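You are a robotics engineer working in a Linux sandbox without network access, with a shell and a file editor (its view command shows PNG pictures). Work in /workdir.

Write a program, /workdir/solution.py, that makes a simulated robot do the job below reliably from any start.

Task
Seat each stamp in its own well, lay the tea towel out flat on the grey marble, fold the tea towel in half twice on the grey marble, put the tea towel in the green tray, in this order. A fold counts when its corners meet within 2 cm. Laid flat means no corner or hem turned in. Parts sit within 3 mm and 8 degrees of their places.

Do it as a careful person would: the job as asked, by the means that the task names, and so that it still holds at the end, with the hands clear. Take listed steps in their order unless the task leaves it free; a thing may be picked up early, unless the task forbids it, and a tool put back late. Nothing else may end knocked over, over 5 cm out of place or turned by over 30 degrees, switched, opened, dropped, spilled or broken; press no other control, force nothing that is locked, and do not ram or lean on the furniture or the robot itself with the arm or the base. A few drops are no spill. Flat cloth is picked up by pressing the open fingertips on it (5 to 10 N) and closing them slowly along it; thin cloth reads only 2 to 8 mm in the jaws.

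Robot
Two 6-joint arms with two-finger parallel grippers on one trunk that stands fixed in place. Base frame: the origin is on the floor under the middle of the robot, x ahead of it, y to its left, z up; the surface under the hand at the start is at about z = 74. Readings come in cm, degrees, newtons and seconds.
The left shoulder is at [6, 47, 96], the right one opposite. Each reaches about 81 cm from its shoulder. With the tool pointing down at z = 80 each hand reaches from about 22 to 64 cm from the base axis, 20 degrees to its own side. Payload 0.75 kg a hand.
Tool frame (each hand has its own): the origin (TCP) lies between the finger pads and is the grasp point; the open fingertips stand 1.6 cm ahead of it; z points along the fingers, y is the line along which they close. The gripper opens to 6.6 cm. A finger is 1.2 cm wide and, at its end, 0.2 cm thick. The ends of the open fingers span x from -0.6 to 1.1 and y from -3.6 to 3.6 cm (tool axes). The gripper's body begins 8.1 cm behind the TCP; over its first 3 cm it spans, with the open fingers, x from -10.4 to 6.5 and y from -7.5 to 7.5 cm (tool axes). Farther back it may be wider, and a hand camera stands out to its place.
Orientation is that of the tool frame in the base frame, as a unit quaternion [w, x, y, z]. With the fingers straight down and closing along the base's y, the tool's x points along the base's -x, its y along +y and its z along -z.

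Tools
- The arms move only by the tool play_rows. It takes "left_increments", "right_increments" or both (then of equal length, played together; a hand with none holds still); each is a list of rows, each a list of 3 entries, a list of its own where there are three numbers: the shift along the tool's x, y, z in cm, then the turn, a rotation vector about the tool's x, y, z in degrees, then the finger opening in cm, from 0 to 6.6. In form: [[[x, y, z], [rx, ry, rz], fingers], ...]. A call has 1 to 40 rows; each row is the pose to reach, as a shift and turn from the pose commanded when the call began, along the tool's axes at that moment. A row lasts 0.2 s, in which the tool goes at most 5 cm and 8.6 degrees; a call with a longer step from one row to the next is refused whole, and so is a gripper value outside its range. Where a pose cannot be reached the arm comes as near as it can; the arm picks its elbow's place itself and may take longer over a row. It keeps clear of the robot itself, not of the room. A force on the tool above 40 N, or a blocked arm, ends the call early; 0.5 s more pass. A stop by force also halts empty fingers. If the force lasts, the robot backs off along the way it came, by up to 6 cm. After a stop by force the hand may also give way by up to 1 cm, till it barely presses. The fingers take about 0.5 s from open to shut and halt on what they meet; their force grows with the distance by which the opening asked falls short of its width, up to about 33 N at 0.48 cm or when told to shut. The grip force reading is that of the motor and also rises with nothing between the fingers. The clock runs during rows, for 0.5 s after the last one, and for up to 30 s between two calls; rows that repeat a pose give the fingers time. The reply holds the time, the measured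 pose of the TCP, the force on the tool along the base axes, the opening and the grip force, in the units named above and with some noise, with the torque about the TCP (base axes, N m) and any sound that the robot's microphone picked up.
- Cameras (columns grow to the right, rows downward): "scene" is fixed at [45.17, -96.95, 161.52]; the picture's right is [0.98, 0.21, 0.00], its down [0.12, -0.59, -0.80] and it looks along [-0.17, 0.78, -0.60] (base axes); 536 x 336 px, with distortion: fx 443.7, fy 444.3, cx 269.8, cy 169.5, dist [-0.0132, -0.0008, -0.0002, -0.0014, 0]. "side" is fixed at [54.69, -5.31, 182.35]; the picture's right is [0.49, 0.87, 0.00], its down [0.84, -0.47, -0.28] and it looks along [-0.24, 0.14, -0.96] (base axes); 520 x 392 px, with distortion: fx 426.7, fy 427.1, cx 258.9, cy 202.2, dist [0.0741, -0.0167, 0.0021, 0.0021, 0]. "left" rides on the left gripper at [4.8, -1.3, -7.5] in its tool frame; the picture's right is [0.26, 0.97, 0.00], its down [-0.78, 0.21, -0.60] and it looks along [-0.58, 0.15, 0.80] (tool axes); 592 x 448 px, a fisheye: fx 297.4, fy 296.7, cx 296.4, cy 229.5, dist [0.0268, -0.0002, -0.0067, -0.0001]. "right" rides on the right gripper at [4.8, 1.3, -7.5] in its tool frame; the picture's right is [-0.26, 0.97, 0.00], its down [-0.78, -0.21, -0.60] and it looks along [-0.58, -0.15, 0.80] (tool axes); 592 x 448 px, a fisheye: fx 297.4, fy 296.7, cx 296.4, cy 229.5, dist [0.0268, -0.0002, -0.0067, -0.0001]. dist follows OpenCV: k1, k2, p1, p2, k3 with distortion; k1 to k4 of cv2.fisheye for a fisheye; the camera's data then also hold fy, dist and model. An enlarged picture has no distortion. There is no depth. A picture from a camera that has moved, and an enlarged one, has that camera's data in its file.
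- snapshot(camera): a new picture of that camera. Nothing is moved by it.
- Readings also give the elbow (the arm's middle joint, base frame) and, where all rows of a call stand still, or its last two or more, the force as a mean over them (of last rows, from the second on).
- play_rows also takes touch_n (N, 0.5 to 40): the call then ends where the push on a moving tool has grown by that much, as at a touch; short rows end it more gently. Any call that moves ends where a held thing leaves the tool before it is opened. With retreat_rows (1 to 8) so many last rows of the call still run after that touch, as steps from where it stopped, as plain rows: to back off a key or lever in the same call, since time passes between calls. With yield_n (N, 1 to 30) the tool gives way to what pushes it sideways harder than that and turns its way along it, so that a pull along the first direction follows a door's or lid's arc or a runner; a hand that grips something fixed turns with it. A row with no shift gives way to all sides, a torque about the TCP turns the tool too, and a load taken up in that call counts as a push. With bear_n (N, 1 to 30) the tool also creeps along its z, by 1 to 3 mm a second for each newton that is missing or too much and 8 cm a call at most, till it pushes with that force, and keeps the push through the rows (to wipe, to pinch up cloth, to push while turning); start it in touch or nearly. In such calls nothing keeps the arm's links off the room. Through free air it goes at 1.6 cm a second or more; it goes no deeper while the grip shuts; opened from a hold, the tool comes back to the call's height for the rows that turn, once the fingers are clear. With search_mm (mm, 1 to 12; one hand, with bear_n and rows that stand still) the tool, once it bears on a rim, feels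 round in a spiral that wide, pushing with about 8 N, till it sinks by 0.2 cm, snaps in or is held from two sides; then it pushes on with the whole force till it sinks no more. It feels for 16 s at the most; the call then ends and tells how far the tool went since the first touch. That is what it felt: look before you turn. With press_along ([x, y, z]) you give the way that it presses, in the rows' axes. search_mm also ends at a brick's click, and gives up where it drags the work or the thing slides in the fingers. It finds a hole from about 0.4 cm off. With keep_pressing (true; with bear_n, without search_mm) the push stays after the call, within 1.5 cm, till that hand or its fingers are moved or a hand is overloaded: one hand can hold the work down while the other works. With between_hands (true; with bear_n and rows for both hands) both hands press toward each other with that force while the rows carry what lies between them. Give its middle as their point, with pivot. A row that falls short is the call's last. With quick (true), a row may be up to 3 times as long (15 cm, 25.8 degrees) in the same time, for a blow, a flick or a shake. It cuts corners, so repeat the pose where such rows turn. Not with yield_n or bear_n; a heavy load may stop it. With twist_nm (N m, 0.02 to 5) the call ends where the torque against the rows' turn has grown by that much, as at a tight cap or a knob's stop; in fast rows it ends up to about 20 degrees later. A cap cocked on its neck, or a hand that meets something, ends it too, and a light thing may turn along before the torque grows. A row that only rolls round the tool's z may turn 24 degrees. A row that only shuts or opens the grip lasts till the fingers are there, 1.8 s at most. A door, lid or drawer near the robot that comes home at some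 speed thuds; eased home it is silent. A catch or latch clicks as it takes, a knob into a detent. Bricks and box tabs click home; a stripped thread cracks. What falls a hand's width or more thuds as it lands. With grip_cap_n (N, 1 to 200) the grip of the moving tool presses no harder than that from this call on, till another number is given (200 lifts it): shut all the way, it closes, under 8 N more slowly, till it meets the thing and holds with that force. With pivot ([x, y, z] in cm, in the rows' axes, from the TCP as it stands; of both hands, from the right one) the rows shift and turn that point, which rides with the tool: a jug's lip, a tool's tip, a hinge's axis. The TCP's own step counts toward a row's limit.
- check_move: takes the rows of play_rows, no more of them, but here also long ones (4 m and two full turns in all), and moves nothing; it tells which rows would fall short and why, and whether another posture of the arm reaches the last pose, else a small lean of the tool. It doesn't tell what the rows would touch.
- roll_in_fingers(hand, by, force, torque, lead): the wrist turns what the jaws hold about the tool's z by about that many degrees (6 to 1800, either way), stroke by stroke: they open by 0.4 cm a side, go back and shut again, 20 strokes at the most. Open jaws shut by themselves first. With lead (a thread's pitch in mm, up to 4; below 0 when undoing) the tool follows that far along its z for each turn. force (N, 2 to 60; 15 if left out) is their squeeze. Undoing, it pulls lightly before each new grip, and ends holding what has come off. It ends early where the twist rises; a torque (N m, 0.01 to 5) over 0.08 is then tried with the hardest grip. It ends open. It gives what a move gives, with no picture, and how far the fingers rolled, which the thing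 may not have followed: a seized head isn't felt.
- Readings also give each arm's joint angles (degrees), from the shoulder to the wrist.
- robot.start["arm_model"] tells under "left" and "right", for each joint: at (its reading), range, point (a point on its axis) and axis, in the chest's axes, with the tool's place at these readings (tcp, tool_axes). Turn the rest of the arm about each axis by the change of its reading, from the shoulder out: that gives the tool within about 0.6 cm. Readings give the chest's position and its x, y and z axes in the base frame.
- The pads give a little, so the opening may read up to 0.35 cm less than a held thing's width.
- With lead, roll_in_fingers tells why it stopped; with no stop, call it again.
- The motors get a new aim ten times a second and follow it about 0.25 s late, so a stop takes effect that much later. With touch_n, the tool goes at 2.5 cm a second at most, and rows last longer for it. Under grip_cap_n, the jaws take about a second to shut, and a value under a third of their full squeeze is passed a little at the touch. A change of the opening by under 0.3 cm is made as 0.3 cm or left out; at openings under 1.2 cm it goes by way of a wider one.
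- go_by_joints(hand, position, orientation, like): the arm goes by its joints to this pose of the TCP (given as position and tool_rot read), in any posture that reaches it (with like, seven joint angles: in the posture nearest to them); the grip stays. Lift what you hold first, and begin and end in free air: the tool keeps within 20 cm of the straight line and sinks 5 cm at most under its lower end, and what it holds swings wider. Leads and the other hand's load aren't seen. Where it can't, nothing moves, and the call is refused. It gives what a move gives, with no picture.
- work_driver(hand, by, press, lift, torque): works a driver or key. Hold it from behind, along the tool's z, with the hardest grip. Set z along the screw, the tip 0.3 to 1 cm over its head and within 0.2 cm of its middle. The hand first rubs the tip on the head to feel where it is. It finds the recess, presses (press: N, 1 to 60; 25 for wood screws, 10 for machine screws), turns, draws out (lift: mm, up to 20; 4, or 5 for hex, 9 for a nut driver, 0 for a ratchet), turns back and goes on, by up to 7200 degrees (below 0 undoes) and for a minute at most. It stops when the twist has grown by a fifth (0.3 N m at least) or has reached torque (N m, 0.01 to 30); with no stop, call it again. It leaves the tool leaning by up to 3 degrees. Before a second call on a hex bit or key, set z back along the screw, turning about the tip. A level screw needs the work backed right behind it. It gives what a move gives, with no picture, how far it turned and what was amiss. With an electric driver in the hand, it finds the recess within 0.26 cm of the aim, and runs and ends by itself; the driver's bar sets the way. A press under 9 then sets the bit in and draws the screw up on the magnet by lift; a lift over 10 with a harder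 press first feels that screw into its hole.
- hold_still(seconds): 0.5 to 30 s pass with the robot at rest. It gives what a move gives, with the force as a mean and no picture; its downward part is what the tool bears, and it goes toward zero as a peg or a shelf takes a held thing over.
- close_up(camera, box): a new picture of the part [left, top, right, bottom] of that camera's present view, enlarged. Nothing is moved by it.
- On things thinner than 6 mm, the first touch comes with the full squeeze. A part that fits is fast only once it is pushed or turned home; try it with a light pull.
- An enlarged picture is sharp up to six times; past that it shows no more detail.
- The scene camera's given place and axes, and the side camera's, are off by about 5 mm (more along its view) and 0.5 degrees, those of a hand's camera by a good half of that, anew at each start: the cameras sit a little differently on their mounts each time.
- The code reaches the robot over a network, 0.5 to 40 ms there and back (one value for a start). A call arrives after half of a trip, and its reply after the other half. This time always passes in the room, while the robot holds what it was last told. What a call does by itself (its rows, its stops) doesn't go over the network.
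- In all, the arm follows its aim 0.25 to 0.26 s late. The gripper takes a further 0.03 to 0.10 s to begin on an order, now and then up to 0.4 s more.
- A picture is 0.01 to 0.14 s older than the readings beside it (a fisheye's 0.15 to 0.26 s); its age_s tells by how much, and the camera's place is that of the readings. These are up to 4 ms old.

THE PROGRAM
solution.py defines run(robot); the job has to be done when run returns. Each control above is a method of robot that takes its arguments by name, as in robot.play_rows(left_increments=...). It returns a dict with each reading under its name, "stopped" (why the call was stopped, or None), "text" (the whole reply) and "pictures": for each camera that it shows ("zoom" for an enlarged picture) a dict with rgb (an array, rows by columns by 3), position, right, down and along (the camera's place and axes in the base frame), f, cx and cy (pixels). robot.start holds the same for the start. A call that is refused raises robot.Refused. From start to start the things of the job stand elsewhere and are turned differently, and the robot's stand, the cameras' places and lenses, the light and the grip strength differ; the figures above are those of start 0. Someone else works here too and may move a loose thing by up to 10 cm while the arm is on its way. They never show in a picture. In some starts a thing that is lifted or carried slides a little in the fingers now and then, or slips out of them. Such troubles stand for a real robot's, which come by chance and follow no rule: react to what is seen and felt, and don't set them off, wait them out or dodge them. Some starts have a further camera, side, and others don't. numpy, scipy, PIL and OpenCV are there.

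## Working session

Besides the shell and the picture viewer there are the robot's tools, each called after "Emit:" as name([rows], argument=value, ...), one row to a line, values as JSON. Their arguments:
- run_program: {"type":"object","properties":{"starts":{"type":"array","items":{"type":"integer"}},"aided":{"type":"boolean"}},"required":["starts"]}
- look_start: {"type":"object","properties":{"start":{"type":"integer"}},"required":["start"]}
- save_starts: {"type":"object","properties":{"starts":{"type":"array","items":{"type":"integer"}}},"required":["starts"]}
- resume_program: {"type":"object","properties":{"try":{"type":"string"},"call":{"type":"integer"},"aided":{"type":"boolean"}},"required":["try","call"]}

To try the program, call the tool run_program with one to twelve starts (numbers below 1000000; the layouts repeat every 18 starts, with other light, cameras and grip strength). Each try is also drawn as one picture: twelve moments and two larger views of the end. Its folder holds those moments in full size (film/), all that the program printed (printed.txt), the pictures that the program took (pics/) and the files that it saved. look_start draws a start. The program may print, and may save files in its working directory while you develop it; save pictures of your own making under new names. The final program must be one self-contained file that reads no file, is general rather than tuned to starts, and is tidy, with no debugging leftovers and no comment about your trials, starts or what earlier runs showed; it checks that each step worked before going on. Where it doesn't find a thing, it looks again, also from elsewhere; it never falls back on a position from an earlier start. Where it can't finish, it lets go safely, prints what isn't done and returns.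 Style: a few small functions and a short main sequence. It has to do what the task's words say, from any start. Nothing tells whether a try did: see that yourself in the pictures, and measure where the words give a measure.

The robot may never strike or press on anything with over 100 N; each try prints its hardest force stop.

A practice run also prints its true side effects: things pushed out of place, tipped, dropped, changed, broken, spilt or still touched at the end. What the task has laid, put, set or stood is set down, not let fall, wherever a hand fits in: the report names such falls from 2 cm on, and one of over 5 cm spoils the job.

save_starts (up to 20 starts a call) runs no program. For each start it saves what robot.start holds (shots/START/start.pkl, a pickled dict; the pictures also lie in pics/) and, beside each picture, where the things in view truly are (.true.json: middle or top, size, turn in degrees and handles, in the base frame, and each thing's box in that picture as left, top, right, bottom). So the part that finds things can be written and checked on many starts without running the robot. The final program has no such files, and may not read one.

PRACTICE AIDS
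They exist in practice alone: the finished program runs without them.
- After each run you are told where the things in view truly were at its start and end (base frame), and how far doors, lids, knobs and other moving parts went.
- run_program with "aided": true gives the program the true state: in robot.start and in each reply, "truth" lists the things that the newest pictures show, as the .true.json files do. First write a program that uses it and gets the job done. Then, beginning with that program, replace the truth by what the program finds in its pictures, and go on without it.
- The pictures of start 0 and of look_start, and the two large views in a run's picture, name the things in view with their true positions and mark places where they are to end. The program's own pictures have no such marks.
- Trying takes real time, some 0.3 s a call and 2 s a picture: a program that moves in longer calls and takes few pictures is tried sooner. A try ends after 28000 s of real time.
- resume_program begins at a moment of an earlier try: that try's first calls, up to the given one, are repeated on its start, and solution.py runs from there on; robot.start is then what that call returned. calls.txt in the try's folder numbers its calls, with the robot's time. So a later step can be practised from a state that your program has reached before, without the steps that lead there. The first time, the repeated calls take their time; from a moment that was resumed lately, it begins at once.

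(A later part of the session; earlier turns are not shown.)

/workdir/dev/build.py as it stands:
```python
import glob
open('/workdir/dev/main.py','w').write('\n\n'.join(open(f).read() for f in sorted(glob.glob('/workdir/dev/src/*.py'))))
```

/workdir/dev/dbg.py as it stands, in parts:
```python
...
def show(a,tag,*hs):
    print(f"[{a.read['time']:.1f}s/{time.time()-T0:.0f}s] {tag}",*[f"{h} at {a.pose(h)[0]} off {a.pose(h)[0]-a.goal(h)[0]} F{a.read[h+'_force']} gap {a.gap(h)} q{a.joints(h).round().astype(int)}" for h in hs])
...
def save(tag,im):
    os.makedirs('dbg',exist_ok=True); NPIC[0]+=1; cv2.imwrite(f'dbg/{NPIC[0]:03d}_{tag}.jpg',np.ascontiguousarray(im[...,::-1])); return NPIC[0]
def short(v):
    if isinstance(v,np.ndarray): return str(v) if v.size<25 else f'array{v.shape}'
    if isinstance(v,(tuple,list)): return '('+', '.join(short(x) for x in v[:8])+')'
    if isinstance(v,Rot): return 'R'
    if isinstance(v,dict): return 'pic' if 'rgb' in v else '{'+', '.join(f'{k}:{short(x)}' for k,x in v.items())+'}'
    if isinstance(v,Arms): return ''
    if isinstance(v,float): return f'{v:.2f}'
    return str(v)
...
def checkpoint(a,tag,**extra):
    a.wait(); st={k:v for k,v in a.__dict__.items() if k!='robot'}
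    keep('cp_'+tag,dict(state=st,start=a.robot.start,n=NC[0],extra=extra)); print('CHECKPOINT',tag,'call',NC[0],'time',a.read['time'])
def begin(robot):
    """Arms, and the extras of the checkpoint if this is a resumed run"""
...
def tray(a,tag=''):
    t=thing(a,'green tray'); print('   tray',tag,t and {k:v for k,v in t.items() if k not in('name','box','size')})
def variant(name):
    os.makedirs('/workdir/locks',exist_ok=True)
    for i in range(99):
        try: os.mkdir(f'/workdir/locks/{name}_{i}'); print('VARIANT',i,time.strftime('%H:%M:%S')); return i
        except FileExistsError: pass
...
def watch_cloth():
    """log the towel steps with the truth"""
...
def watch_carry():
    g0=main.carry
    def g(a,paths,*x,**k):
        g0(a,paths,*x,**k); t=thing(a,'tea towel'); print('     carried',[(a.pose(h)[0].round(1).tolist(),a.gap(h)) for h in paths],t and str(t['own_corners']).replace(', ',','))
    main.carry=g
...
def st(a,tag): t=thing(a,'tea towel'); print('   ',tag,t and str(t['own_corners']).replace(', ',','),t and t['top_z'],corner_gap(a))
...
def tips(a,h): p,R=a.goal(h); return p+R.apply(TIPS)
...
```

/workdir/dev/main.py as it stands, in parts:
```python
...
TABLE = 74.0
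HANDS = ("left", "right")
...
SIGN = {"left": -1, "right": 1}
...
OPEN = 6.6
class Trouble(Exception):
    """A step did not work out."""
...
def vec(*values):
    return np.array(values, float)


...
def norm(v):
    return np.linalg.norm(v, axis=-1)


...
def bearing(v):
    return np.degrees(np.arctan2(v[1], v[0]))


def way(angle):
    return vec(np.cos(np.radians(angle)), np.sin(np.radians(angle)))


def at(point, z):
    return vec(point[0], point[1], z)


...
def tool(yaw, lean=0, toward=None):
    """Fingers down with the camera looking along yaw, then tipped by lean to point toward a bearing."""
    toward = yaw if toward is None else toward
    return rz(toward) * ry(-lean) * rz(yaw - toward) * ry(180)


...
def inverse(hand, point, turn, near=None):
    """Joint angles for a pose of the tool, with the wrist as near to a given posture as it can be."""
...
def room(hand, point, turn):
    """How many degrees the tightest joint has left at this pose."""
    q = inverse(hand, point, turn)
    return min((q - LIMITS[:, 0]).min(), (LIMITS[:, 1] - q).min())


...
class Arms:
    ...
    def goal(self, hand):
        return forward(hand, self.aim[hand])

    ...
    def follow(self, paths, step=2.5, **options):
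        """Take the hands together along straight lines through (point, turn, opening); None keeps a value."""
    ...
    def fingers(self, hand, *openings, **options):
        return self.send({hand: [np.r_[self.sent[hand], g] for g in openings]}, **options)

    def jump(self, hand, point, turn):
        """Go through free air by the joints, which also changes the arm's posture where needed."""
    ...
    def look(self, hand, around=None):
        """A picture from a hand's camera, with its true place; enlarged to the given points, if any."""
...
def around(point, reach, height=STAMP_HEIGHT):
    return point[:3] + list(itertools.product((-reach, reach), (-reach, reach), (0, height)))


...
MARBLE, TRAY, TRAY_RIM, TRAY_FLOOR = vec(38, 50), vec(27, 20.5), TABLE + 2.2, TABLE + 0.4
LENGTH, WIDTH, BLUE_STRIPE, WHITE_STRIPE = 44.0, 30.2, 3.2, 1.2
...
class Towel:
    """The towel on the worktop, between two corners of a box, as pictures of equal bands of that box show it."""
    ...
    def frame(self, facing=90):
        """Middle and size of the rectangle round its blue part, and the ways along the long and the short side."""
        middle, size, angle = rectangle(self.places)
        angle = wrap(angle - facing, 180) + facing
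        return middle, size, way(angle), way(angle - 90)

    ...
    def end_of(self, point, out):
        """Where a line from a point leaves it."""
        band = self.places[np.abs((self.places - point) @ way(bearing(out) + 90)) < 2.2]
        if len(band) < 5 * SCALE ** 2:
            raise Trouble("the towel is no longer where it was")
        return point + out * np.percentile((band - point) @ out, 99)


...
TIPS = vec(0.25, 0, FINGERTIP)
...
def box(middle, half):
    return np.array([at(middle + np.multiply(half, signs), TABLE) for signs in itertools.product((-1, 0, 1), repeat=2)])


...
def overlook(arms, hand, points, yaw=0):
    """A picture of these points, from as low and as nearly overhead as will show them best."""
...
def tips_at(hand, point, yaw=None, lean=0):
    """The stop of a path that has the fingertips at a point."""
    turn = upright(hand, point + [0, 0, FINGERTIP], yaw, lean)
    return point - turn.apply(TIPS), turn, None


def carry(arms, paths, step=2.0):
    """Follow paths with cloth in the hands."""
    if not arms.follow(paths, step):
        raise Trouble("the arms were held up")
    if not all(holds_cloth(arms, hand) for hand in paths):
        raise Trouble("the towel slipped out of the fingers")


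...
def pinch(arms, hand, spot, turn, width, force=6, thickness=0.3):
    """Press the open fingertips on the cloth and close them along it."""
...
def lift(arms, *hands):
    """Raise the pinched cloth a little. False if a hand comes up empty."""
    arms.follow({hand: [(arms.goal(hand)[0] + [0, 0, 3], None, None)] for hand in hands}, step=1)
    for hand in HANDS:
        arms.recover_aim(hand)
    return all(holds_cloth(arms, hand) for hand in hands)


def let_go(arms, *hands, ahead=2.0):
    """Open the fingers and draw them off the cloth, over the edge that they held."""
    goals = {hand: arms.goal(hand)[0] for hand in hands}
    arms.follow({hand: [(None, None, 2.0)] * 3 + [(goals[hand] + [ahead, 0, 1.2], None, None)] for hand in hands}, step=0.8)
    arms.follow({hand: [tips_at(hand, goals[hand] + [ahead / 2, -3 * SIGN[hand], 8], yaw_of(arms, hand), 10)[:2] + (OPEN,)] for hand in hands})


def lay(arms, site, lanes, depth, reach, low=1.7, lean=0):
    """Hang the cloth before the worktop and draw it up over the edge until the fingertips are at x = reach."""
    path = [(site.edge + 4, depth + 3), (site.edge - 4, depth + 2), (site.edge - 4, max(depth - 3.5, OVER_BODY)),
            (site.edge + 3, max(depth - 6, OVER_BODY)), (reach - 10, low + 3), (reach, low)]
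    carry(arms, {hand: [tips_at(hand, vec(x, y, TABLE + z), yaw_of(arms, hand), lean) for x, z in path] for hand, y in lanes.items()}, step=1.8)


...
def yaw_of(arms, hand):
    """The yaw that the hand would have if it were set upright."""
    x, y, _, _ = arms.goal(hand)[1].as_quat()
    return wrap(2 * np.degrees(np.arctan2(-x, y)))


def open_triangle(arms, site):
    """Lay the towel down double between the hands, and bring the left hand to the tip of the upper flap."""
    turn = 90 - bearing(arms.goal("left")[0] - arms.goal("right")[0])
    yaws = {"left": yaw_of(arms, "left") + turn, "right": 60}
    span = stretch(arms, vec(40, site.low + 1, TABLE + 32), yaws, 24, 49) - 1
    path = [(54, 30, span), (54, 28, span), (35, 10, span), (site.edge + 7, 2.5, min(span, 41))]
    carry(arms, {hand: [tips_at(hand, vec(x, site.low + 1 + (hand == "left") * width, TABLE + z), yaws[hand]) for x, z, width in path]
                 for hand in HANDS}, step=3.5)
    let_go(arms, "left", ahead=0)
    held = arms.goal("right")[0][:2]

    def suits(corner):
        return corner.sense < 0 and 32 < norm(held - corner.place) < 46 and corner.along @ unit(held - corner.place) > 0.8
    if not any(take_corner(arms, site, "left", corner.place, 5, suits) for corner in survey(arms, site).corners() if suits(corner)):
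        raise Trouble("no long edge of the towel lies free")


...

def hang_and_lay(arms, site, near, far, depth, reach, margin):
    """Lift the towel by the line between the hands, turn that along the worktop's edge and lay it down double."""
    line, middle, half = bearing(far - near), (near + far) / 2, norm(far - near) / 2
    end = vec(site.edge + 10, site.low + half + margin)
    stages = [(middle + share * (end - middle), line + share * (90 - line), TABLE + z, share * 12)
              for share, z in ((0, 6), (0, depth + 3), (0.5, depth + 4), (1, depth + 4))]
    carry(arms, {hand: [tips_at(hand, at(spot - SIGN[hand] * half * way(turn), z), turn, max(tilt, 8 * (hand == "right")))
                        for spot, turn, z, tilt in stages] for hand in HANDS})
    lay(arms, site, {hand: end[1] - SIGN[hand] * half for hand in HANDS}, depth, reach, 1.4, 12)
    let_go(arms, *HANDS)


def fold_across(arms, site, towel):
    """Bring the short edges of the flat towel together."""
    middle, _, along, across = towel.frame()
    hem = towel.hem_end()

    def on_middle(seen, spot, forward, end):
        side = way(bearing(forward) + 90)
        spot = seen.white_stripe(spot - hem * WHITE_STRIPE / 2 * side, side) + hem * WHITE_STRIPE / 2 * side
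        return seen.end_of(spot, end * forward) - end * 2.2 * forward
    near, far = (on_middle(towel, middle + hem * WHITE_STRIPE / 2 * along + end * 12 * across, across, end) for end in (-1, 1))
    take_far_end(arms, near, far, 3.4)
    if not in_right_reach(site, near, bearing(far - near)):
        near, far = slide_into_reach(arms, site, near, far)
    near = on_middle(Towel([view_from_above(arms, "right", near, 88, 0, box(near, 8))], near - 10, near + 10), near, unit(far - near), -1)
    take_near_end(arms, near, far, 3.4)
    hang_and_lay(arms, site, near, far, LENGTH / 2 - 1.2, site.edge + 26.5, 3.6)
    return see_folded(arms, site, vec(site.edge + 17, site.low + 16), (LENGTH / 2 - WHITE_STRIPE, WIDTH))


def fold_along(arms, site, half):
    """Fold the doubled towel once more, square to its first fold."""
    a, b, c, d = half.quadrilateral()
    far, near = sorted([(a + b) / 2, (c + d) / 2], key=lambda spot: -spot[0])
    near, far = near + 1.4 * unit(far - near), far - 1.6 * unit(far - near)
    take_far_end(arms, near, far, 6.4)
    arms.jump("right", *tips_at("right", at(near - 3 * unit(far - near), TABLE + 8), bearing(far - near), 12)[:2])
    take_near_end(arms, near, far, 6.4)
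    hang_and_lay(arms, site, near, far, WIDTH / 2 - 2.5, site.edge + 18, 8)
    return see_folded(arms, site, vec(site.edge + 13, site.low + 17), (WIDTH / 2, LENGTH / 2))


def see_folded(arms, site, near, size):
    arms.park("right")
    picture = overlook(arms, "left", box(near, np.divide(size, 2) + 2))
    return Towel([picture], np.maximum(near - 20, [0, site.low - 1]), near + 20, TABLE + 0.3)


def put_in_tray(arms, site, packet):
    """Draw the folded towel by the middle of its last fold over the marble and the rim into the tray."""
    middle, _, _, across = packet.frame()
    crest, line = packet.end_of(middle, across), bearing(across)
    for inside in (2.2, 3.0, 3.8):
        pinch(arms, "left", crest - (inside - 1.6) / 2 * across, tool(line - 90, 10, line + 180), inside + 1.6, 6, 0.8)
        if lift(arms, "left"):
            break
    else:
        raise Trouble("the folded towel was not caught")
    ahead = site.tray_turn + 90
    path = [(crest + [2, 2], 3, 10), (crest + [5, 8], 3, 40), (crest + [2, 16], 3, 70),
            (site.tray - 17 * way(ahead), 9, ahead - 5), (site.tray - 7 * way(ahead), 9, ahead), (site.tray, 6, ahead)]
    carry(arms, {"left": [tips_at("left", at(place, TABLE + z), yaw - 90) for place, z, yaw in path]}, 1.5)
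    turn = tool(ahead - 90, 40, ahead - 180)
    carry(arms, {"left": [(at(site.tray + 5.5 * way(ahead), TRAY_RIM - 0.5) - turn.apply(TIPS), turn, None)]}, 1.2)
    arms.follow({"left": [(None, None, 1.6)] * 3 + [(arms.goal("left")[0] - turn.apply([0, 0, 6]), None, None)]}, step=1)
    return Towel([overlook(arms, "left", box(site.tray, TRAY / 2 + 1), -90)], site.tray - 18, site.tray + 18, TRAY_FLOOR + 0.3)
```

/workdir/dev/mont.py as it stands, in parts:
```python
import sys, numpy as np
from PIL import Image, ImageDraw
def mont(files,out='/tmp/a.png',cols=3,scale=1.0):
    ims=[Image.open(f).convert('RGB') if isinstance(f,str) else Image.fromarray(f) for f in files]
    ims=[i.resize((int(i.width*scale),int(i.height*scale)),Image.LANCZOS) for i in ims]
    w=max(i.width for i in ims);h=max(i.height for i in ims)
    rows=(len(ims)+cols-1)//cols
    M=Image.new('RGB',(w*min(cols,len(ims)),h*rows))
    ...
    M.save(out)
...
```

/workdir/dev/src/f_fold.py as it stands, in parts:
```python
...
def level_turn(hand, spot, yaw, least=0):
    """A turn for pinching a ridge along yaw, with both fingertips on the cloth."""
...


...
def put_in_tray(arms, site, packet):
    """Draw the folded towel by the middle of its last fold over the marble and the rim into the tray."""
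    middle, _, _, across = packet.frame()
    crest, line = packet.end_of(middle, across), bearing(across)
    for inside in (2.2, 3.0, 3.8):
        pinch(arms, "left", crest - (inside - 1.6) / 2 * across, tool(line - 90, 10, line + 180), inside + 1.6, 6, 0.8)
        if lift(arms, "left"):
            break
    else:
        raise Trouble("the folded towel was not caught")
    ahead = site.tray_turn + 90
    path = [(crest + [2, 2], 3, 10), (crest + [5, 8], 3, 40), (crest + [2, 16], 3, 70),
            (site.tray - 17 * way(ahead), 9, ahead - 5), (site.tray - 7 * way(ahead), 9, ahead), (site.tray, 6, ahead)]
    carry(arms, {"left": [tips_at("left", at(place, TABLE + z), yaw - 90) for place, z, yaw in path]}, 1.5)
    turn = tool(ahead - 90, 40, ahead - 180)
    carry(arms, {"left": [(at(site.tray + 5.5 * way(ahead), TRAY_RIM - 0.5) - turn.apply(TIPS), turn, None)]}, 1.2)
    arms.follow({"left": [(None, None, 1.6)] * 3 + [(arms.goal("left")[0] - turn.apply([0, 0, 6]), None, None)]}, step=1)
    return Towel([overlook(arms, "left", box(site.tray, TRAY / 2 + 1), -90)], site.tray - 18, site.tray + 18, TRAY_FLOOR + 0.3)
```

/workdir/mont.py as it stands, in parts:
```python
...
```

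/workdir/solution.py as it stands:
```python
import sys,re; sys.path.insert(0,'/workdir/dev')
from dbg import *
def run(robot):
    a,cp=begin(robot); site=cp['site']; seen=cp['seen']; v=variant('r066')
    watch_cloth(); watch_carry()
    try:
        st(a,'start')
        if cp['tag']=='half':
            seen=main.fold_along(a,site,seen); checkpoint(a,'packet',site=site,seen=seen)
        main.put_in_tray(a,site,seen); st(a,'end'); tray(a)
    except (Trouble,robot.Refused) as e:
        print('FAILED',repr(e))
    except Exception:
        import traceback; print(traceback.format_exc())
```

Emit:
resume_program(try="054_start5", call=178, aided=true)

```text
start 5: the program ran to its end; ended at 402 s after 47 calls; force stops 0; side effects: none; picture: runs/066_start5/film.png
truly, at the start (base frame, cm): round biscuit stamp middle [28.0, -28.7, 77.2], turned -90.0 degrees; square biscuit stamp middle [37.0, -12.3, 77.2], turned -32.0 degrees; six-sided biscuit stamp middle [28.0, -21.5, 77.2], turned -75.0 degrees; oval biscuit stamp middle [34.5, -21.5, 77.2], turned -40.0 degrees; three-sided biscuit stamp middle [35.0, -29.0, 77.2], turned -125.0 degrees; diamond biscuit stamp middle [28.3, -11.5, 77.2], turned 63.0 degrees; oblong biscuit stamp middle [40.7, -21.5, 77.2], turned -80.0 degrees; tea towel middle [40.1, 14.5, 75.9], its own corners [[42.6, 0.1, 74.1], [46.3, 14.8, 74.1], [33.3, 25.6, 74.1], [31.4, 11.6, 74.2]], 23% lying open; grey marble top [41.0, 15.0, 74.0], turned -90.0 degrees; towel tray top [40.1, 47.7, 74.4], turned -83.0 degrees; drying board middle [40.5, -21.5, 74.5], turned -90.0 degrees; stamp holder middle [50.8, -21.5, 75.8], turned -90.0 degrees; skinning box front clip middle [37.0, -35.1, 74.6], turned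 to 0.0 degrees (shut 0.0, open 90.0); green tray middle [40.1, 47.7, 75.1], turned -83.0 degrees; skinning box lid middle [37.0, -42.5, 75.7], turned -180.0 degrees; skinning box right clip middle [26.7, -42.5, 74.6], turned to 0.0 degrees (shut 0.0, open 90.0)
truly, at the end (base frame, cm): round biscuit stamp middle [28.0, -28.7, 77.2], turned -90.0 degrees; square biscuit stamp middle [37.0, -12.3, 77.2], turned -32.0 degrees; six-sided biscuit stamp middle [28.0, -21.5, 77.2], turned -75.0 degrees; oval biscuit stamp middle [34.5, -21.5, 77.2], turned -40.0 degrees; three-sided biscuit stamp middle [35.0, -29.0, 77.2], turned -125.0 degrees; diamond biscuit stamp middle [28.3, -11.5, 77.2], turned 63.0 degrees; oblong biscuit stamp middle [40.7, -21.5, 77.2], turned -80.0 degrees; tea towel middle [40.8, 45.6, 74.9], its own corners [[51.1, 39.0, 77.0], [50.5, 39.0, 77.6], [50.9, 40.3, 77.6], [51.5, 40.4, 75.8]], 26% lying open; grey marble top [41.0, 15.0, 74.0], turned -90.0 degrees; towel tray top [40.1, 47.7, 74.4], turned -83.0 degrees; grid middle [30.5, -64.0, 76.4], turned -90.0 degrees; skinning box back clip middle [37.0, -49.8, 74.6], turned to 0.0 degrees (shut 0.0, open 90.0); skinning box right clip middle [26.7, -42.5, 74.6], turned to 0.0 degrees (shut 0.0, open 90.0); skinning box middle [46.0, -64.0, 77.5], turned -90.0 degrees; skinning box lid middle [37.0, -42.5, 75.7], turned -180.0 degrees; skinning box front clip middle [37.0, -35.1, 74.6], turned to 0.0 degrees (shut 0.0, open 90.0)
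truly, parts that move: skinning box front clip turns from 0 (shut) to 90 (open) degrees: 0 at the start, 0 to 0 on the way, 0 at the end; skinning box right clip turns from 0 (shut) to 90 (open) degrees: 0 at the start, 0 to 0 on the way, 0 at the end; skinning box back clip turns from 0 (shut) to 90 (open) degrees: 0 at the start, 0 to 0 on the way, 0 at the end; skinning box left clip turns from 0 (shut) to 90 (open) degrees: 0 at the start, 0 to 0 on the way, 0 at the end
```

```bash
cd /workdir; d=$(ls -d runs/* | tail -1); echo $d; cut -c1-250 $d/log.txt | tail -n +8; python3 dev/mont.py 2 2 $d/dbg/*.jpg
```

```text
runs/066_start5
     carried [([36.8, 16.9, 76.7], 0.32), ([37.0, -1.5, 77.1], 0.46)] [[25.7,-4.0,74.1],[25.2,-3.4,74.3],[25.1,-4.1,75.0],[26.3,-4.6,74.6]]
[350s/175] lay [[25.7,-4.0,74.1],[25.2,-3.4,74.3],[25.1,-4.1,75.0],[26.3,-4.6,74.6]] 0.22 top 77.9
[354s/184] let_go left right [[25.6,-4.0,74.1],[25.2,-3.4,74.3],[25.0,-4.0,75.0],[26.2,-4.6,74.7]] 0.26 top 75.7
[360s/192] see_folded sides [20.35 16.09 20.73 15.67] misfit 1.27 [[25.6,-4.0,74.1],[25.2,-3.4,74.3],[25.0,-4.0,75.0],[26.2,-4.6,74.7]] 0.26 top 75.7 MAX 1.6 01/23 0.7 1.4 03/12 1.0 0.9
CHECKPOINT packet call 204 time 361.3
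[374s/216] pinch left spot [40.2  7.5] miss [ 0.1 -0.1  0.2] lean 10 w 3.8000000000000003 gap 0.0 nearest c3 18.2
   note: 375.8 play_rows ['stopped in row 3 (left hand): the held thing left the tool; the commanded pose is now the measured one']
[376s/221] lift left False [0.0] [[25.7,-4.0,74.1],[25.2,-3.4,74.3],[25.2,-4.0,75.2],[26.4,-4.3,74.7]] 0.26 top 76.1
[386s/239] pinch left spot [39.8  7.5] miss [-0.1  0.7  0.1] lean 11 w 4.6 gap 0.19 nearest c3 17.6
[387s/243] lift left True [0.19] [[25.6,-4.0,74.1],[25.2,-3.4,74.3],[25.3,-3.9,75.3],[27.3,-4.1,74.9]] 0.25 top 77.9
     carried [([39.3, 47.6, 81.8], 0.19)] [[51.8,33.6,74.1],[51.2,33.2,74.2],[51.8,33.1,74.9],[51.9,36.0,75.7]]
     carried [([38.7, 54.4, 77.2], 0.19)] [[51.1,39.0,77.0],[50.5,39.0,77.5],[50.9,40.3,77.6],[51.5,40.5,75.7]]
    end [[51.1,39.0,77.0],[50.5,39.0,77.6],[50.9,40.3,77.6],[51.5,40.4,75.8]] 77.6 MAX 2.5 01/23 0.8 1.9 03/12 1.9 1.4
   tray  None
```

View /tmp/a.png

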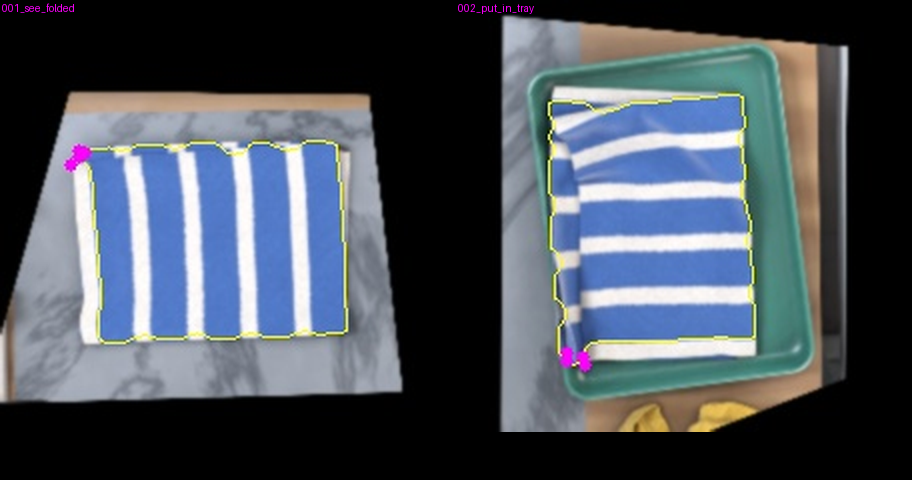

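```bash
cd /workdir
python3 - <<'EOF'
p='/workdir/dev/src/f_fold.py'; s=open(p).read()
a=s.index("    for inside in (2.2, 3.0, 3.8):"); b=s.index("    return Towel([overlook(arms, \"left\", box(site.tray")
s=s[:a]+'''    for width in (5.0, 6.4):
        pinch(arms, "left", crest - 1.1 * across, level_turn("left", crest, line), width, 8, 0.8)
        if lift(arms, "left"):
            break
    else:
        raise Trouble("the folded towel was not caught")
    ahead = site.tray_turn + 90
    path = [(crest + [2, 2], 3, 10), (crest + [5, 8], 3, 40), (crest + [2, 16], 3, 70),
            (site.tray - 17 * way(ahead), 8, ahead - 5), (site.tray - 8 * way(ahead), 8, ahead), (site.tray, 5, ahead)]
    carry(arms, {"left": [tips_at("left", at(place, TABLE + z), yaw) for place, z, yaw in path]}, 1.5)
    turn = tool(ahead, 30, ahead - 180)
    carry(arms, {"left": [(at(site.tray + 8 * way(ahead), TRAY_RIM + 0.5) - turn.apply(TIPS), turn, None)]}, 1.2)
    arms.follow({"left": [(None, None, 2.0)] * 3 + [(arms.goal("left")[0] - turn.apply([0, 0, 6]), None, None)]}, step=1)
'''+s[b:]
open(p,'w').write(s)
EOF
python3 dev/build.py; sed -i "s/r066/r067/" solution.py; rm runs/065_start5/cp_packet.pkl
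```

```text
(no output)
```

Emit:
resume_program(try="066_start5", call=204, aided=true)

```text
start 5: the program ran to its end; ended at 393 s after 14 calls; force stops 0; side effects: none; picture: runs/067_start5/film.png
truly, at the start (base frame, cm): round biscuit stamp middle [28.0, -28.7, 77.2], turned -90.0 degrees; square biscuit stamp middle [37.0, -12.3, 77.2], turned -32.0 degrees; six-sided biscuit stamp middle [28.0, -21.5, 77.2], turned -75.0 degrees; oval biscuit stamp middle [34.5, -21.5, 77.2], turned -40.0 degrees; three-sided biscuit stamp middle [35.0, -29.0, 77.2], turned -125.0 degrees; diamond biscuit stamp middle [28.3, -11.5, 77.2], turned 63.0 degrees; oblong biscuit stamp middle [40.7, -21.5, 77.2], turned -80.0 degrees; tea towel middle [40.1, 14.5, 75.9], its own corners [[42.6, 0.1, 74.1], [46.3, 14.8, 74.1], [33.3, 25.6, 74.1], [31.4, 11.6, 74.2]], 23% lying open; grey marble top [41.0, 15.0, 74.0], turned -90.0 degrees; towel tray top [40.1, 47.7, 74.4], turned -83.0 degrees; drying board middle [40.5, -21.5, 74.5], turned -90.0 degrees; stamp holder middle [50.8, -21.5, 75.8], turned -90.0 degrees; skinning box front clip middle [37.0, -35.1, 74.6], turned to 0.0 degrees (shut 0.0, open 90.0); green tray middle [40.1, 47.7, 75.1], turned -83.0 degrees; skinning box lid middle [37.0, -42.5, 75.7], turned -180.0 degrees; skinning box right clip middle [26.7, -42.5, 74.6], turned to 0.0 degrees (shut 0.0, open 90.0)
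truly, at the end (base frame, cm): round biscuit stamp middle [28.0, -28.7, 77.2], turned -90.0 degrees; square biscuit stamp middle [37.0, -12.3, 77.2], turned -32.0 degrees; six-sided biscuit stamp middle [28.0, -21.5, 77.2], turned -75.0 degrees; oval biscuit stamp middle [34.5, -21.5, 77.2], turned -40.0 degrees; three-sided biscuit stamp middle [35.0, -29.0, 77.2], turned -125.0 degrees; diamond biscuit stamp middle [28.3, -11.5, 77.2], turned 63.0 degrees; oblong biscuit stamp middle [40.7, -21.5, 77.2], turned -80.0 degrees; tea towel middle [40.0, 49.0, 75.2], its own corners [[50.3, 42.2, 74.5], [49.8, 41.8, 74.8], [50.4, 42.1, 75.7], [49.9, 44.1, 75.3]], 23% lying open; grey marble top [41.0, 15.0, 74.0], turned -90.0 degrees; towel tray top [40.1, 47.7, 74.4], turned -83.0 degrees; grid middle [30.5, -64.0, 76.4], turned -90.0 degrees; skinning box back clip middle [37.0, -49.8, 74.6], turned to 0.0 degrees (shut 0.0, open 90.0); skinning box right clip middle [26.7, -42.5, 74.6], turned to 0.0 degrees (shut 0.0, open 90.0); skinning box middle [46.0, -64.0, 77.5], turned -90.0 degrees; skinning box lid middle [37.0, -42.5, 75.7], turned -180.0 degrees; skinning box front clip middle [37.0, -35.1, 74.6], turned to 0.0 degrees (shut 0.0, open 90.0)
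truly, parts that move: skinning box front clip turns from 0 (shut) to 90 (open) degrees: 0 at the start, 0 to 0 on the way, 0 at the end; skinning box right clip turns from 0 (shut) to 90 (open) degrees: 0 at the start, 0 to 0 on the way, 0 at the end; skinning box back clip turns from 0 (shut) to 90 (open) degrees: 0 at the start, 0 to 0 on the way, 0 at the end; skinning box left clip turns from 0 (shut) to 90 (open) degrees: 0 at the start, 0 to 0 on the way, 0 at the end
```

```bash
cd /workdir; d=$(ls -d runs/* | tail -1); echo $d; cut -c1-250 $d/log.txt; python3 dev/mont.py 2 2 $d/dbg/*.jpg
```

```text
runs/067_start5
resumed /workdir/runs/066_start5/cp_packet.pkl
VARIANT 0 07:30:46
    start [[25.6,-4.0,74.1],[25.2,-3.4,74.3],[25.0,-4.0,75.0],[26.2,-4.6,74.7]] 75.7 MAX 1.6 01/23 0.7 1.4 03/12 1.0 0.9
[375s/264] pinch left spot [39.4  7.5] miss [ 0.3 -0.1  0.3] lean 1 w 5.0 gap 0.78 nearest c3 17.4
[376s/272] lift left True [0.73] [[26.6,-4.0,74.1],[26.1,-3.4,74.3],[26.0,-4.1,75.1],[27.4,-4.4,74.7]] 0.24 top 78.2
     carried [([39.0, 48.1, 80.7], 0.41)] [[50.5,35.8,74.1],[50.1,35.4,74.1],[50.8,35.3,74.9],[50.4,36.9,76.1]]
     carried [([37.9, 57.2, 78.1], 0.41)] [[50.0,42.2,74.5],[49.5,41.8,74.8],[50.1,42.1,75.7],[49.6,44.1,75.2]]
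    end [[50.3,42.2,74.5],[49.8,41.8,74.8],[50.4,42.1,75.7],[49.9,44.1,75.3]] 78.7 MAX 2.4 01/23 0.7 2.1 03/12 2.1 1.1
   tray  None
```

View /tmp/a.png

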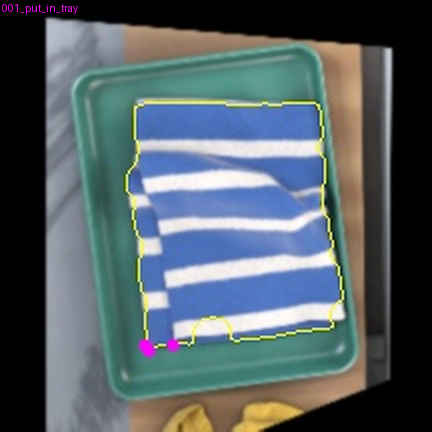

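```bash
cd /workdir
cp -r dev/src dev/src_067
python3 - <<'EOF'
p='/workdir/dev/src/e_cloth.py'; s=open(p).read()
a=s.index("def let_go("); b=s.index("def lay(")
s=s[:a]+'''def let_go(arms, *hands, ahead=(2, 0)):
    """Open the fingers and draw them off the cloth, over the edge that they held."""
    goals = {hand: arms.goal(hand)[0] + at(ahead, 0) for hand in hands}
    arms.follow({hand: [(None, None, 2.0)] * 3 + [(goals[hand] + [0, 0, 1.2], None, None)] for hand in hands}, step=0.8)
    arms.follow({hand: [tips_at(hand, goals[hand] + [-1, -3 * SIGN[hand], 8], yaw_of(arms, hand), 10)[:2] + (OPEN,)] for hand in hands})


'''+s[b:]
s=s.replace('let_go(arms, "left", ahead=0)','let_go(arms, "left", ahead=(0, 0))')
open(p,'w').write(s)
p='/workdir/dev/src/f_fold.py'; s=open(p).read()
a=s.index("def hang_and_lay("); b=s.index("def fold_across(")
s=s[:a]+'''def carry_line(arms, span, stages):
    """Take the line between the hands through stages of its middle, its bearing and its height."""
    carry(arms, {hand: [tips_at(hand, at(middle - SIGN[hand] * span / 2 * way(line), TABLE + z), line) for middle, line, z in stages]
                 for hand in HANDS}, step=1.8)


'''+s[b:]
s=s.replace('''    hang_and_lay(arms, site, near, far, LENGTH / 2 - 1.2, site.edge + 26.5, 3.6)
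''','''    line, middle, span, depth = bearing(far - near), (near + far) / 2, norm(far - near), LENGTH / 2 - 1.2
    end = vec(site.edge + 10, site.low + span / 2 + 3.6)
    carry_line(arms, span, [(middle, line, 6), (middle, line, depth + 3), ((middle + end) / 2, line / 2 + 45, depth + 4), (end, 90, depth + 4)])
    lay(arms, site, {hand: end[1] - SIGN[hand] * span / 2 for hand in HANDS}, depth, site.edge + 26.5, 1.4, 12)
    let_go(arms, *HANDS)
''')
s=s.replace('''    hang_and_lay(arms, site, near, far, WIDTH / 2 - 2.5, site.edge + 18, 8)
    return see_folded(arms, site, vec(site.edge + 13, site.low + 17), (WIDTH / 2, LENGTH / 2))
''','''    line, middle, span = bearing(far - near), (near + far) / 2, norm(far - near)
    path = [(vec(site.edge + 6.5 + span / 2, site.low + y), 0, z) for y, z in ((2, 14.5), (2, 13), (8, 10), (17, 1.4))]
    carry_line(arms, span, [(middle, line, 6), (middle, line, 14.5)] + path)
    let_go(arms, *HANDS, ahead=(0, 2))
    return see_folded(arms, site, path[-1][0] - [0, 5], (LENGTH / 2, WIDTH / 2))
''')
a=s.index("def put_in_tray(")
s=s[:a]+'''def scoop(arms, crest, line, depth, width=3.6, lean=42):
    """Slide the lower finger of the slanting left hand under a fold that faces along a line, and shut the fingers."""
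    turn = tool(line - 90, lean, line + 180)
    lower = turn.apply(TIPS + [0, width / 2, 0])
    path = [(at(crest + out * way(line), TABLE + z) - lower, turn, width) for out, z in ((2, 8), (2, 1.5), (1.5, -0.15), (-depth, -0.15))]
    arms.jump("left", *path[0][:2])
    arms.follow({"left": path[:2]})
    arms.follow({"left": path[2:]}, step=0.5)
    HOOK[0]("under")
    arms.follow({"left": [(path[-1][0] + share * 0.6 * turn.apply([0, width / 2, 0]), None, width * (1 - share)) for share in (0.25, 0.5, 0.75, 1, 1, 1)]})
    HOOK[0]("shut")
    return lift(arms, "left")


HOOK = [lambda tag: None]


def put_in_tray(arms, site, packet):
    """Draw the folded towel by the middle of its last fold over the marble and the rim into the tray."""
    middle, _, along, _ = packet.frame(0)
    line, ahead = bearing(along) + 90, site.tray_turn + 90
    crest = packet.end_of(middle, way(line))
    if not any(scoop(arms, crest, line, depth) for depth in (1.5, 2.5, 3.5)):
        raise Trouble("the folded towel was not caught")
    path = [(crest + 4 * way(line), 3.5, line, 42), (site.tray - 24 * way(ahead), 5, ahead, 42), (site.tray - 10 * way(ahead), 7, ahead, 42),
            (site.tray, 5, ahead, 42), (site.tray + 6.3 * way(ahead), 2.2, ahead, 25)]
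    turns = [tool(toward - 90, lean, toward + 180) for _, _, toward, lean in path]
    carry(arms, {"left": [(at(place, TABLE + z) - turn.apply(TIPS), turn, None) for (place, z, _, _), turn in zip(path, turns)]}, 1.5)
    arms.follow({"left": [(None, None, 1.2)] * 3 + [(arms.goal("left")[0] - turns[-1].apply([0, 0, 6]), None, None)]}, step=1)
    return Towel([overlook(arms, "left", box(site.tray, TRAY / 2 + 1), -90)], site.tray - 18, site.tray + 18, TRAY_FLOOR + 0.3)
'''
open(p,'w').write(s)
EOF
python3 dev/build.py; cd dev; python3 - <<'EOF'
from main import *
t=tool(0,42,270); print(t.apply([0,0,1]), t.apply([0,1,0]), room('left',vec(37,10,76),t), inverse('left',vec(37,10,76),t))
t=tool(7,25,277); print(room('left',vec(39,55,77),t), inverse('left',vec(39,55,77),t)); t=tool(7,42,277); print(inverse('left',vec(39,47,80),t), inverse('left',vec(39,60,80),t))
EOF
cd ..; cat > solution.py <<'EOF'
import sys,re; sys.path.insert(0,'/workdir/dev')
from dbg import *
def run(robot):
    a,cp=begin(robot); site=cp['site']; seen=cp['seen']; v=variant('r068')
    watch_cloth(); watch_carry()
    def hook(tag):
        p=tips(a,'left'); save(tag,a.look('left',around(p-[0,0,1],4,2))['rgb']); show(a,tag,'left'); st(a,tag)
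    main.HOOK[0]=hook
    try:
        st(a,'start')
        if cp['tag']=='half':
            seen=main.fold_along(a,site,seen); checkpoint(a,'packet',site=site,seen=seen)
        main.put_in_tray(a,site,seen); st(a,'end')
    except (Trouble,robot.Refused) as e:
        print('FAILED',repr(e))
    except Exception:
        import traceback; print(traceback.format_exc())
EOF
```

```text
[-3.30076928e-17 -6.69130606e-01 -7.43144825e-01] [-5.96802523e-17  7.43144825e-01 -6.69130606e-01] 32.59582439057015 [ 37.32547583  37.40417561 110.30569544  84.20362288  32.33237228
 -37.4129352 ]
42.691180262818115 [-27.12293913  27.30881974 118.49531992  32.22106572  48.09399775
 -44.84109451]
[-22.91718313  25.73472347 122.7922362   49.76231528  57.45179483
 -53.44245899] [-39.93467654  33.47236073 106.24890311  36.53476947  70.62462463
 -54.88758618]
```

```bash
cd /workdir; cat solution.py; ls dev dev/src; wc -l dev/src/*.py; ls dev/*.pkl 2>/dev/null; ls runs | tail -8
```

```text
import sys,re; sys.path.insert(0,'/workdir/dev')
from dbg import *
def run(robot):
    a,cp=begin(robot); site=cp['site']; seen=cp['seen']; v=variant('r068')
    watch_cloth(); watch_carry()
    def hook(tag):
        p=tips(a,'left'); save(tag,a.look('left',around(p-[0,0,1],4,2))['rgb']); show(a,tag,'left'); st(a,tag)
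    main.HOOK[0]=hook
    try:
        st(a,'start')
        if cp['tag']=='half':
            seen=main.fold_along(a,site,seen); checkpoint(a,'packet',site=site,seen=seen)
        main.put_in_tray(a,site,seen); st(a,'end')
    except (Trouble,robot.Refused) as e:
        print('FAILED',repr(e))
    except Exception:
        import traceback; print(traceback.format_exc())
dev:
__pycache__
brief.py
build.py
cal1.py
cal2.py
cal3.py
cal4.py
col1.py
col2.py
dbg.py
fr1.py
geo1.py
geo2.py
gt.pkl
h1.py
h2.py
h3.py
h4.py
layouts.py
lib.py
main.py
mont.py
src
src_051
src_053
src_064
src_067
t1.py
t2.py
t3.py
t4.py
zoom.py

dev/src:
a_core.py
b_stampsee.py
c_stamps.py
d_clothsee.py
e_cloth.py
f_fold.py
  427 dev/src/a_core.py
  154 dev/src/b_stampsee.py
  214 dev/src/c_stamps.py
  139 dev/src/d_clothsee.py
  309 dev/src/e_cloth.py
  126 dev/src/f_fold.py
 1369 total
dev/gt.pkl
060_start5
061_start5
062_start5
063_start5
064_start5
065_start5
066_start5
067_start5
```

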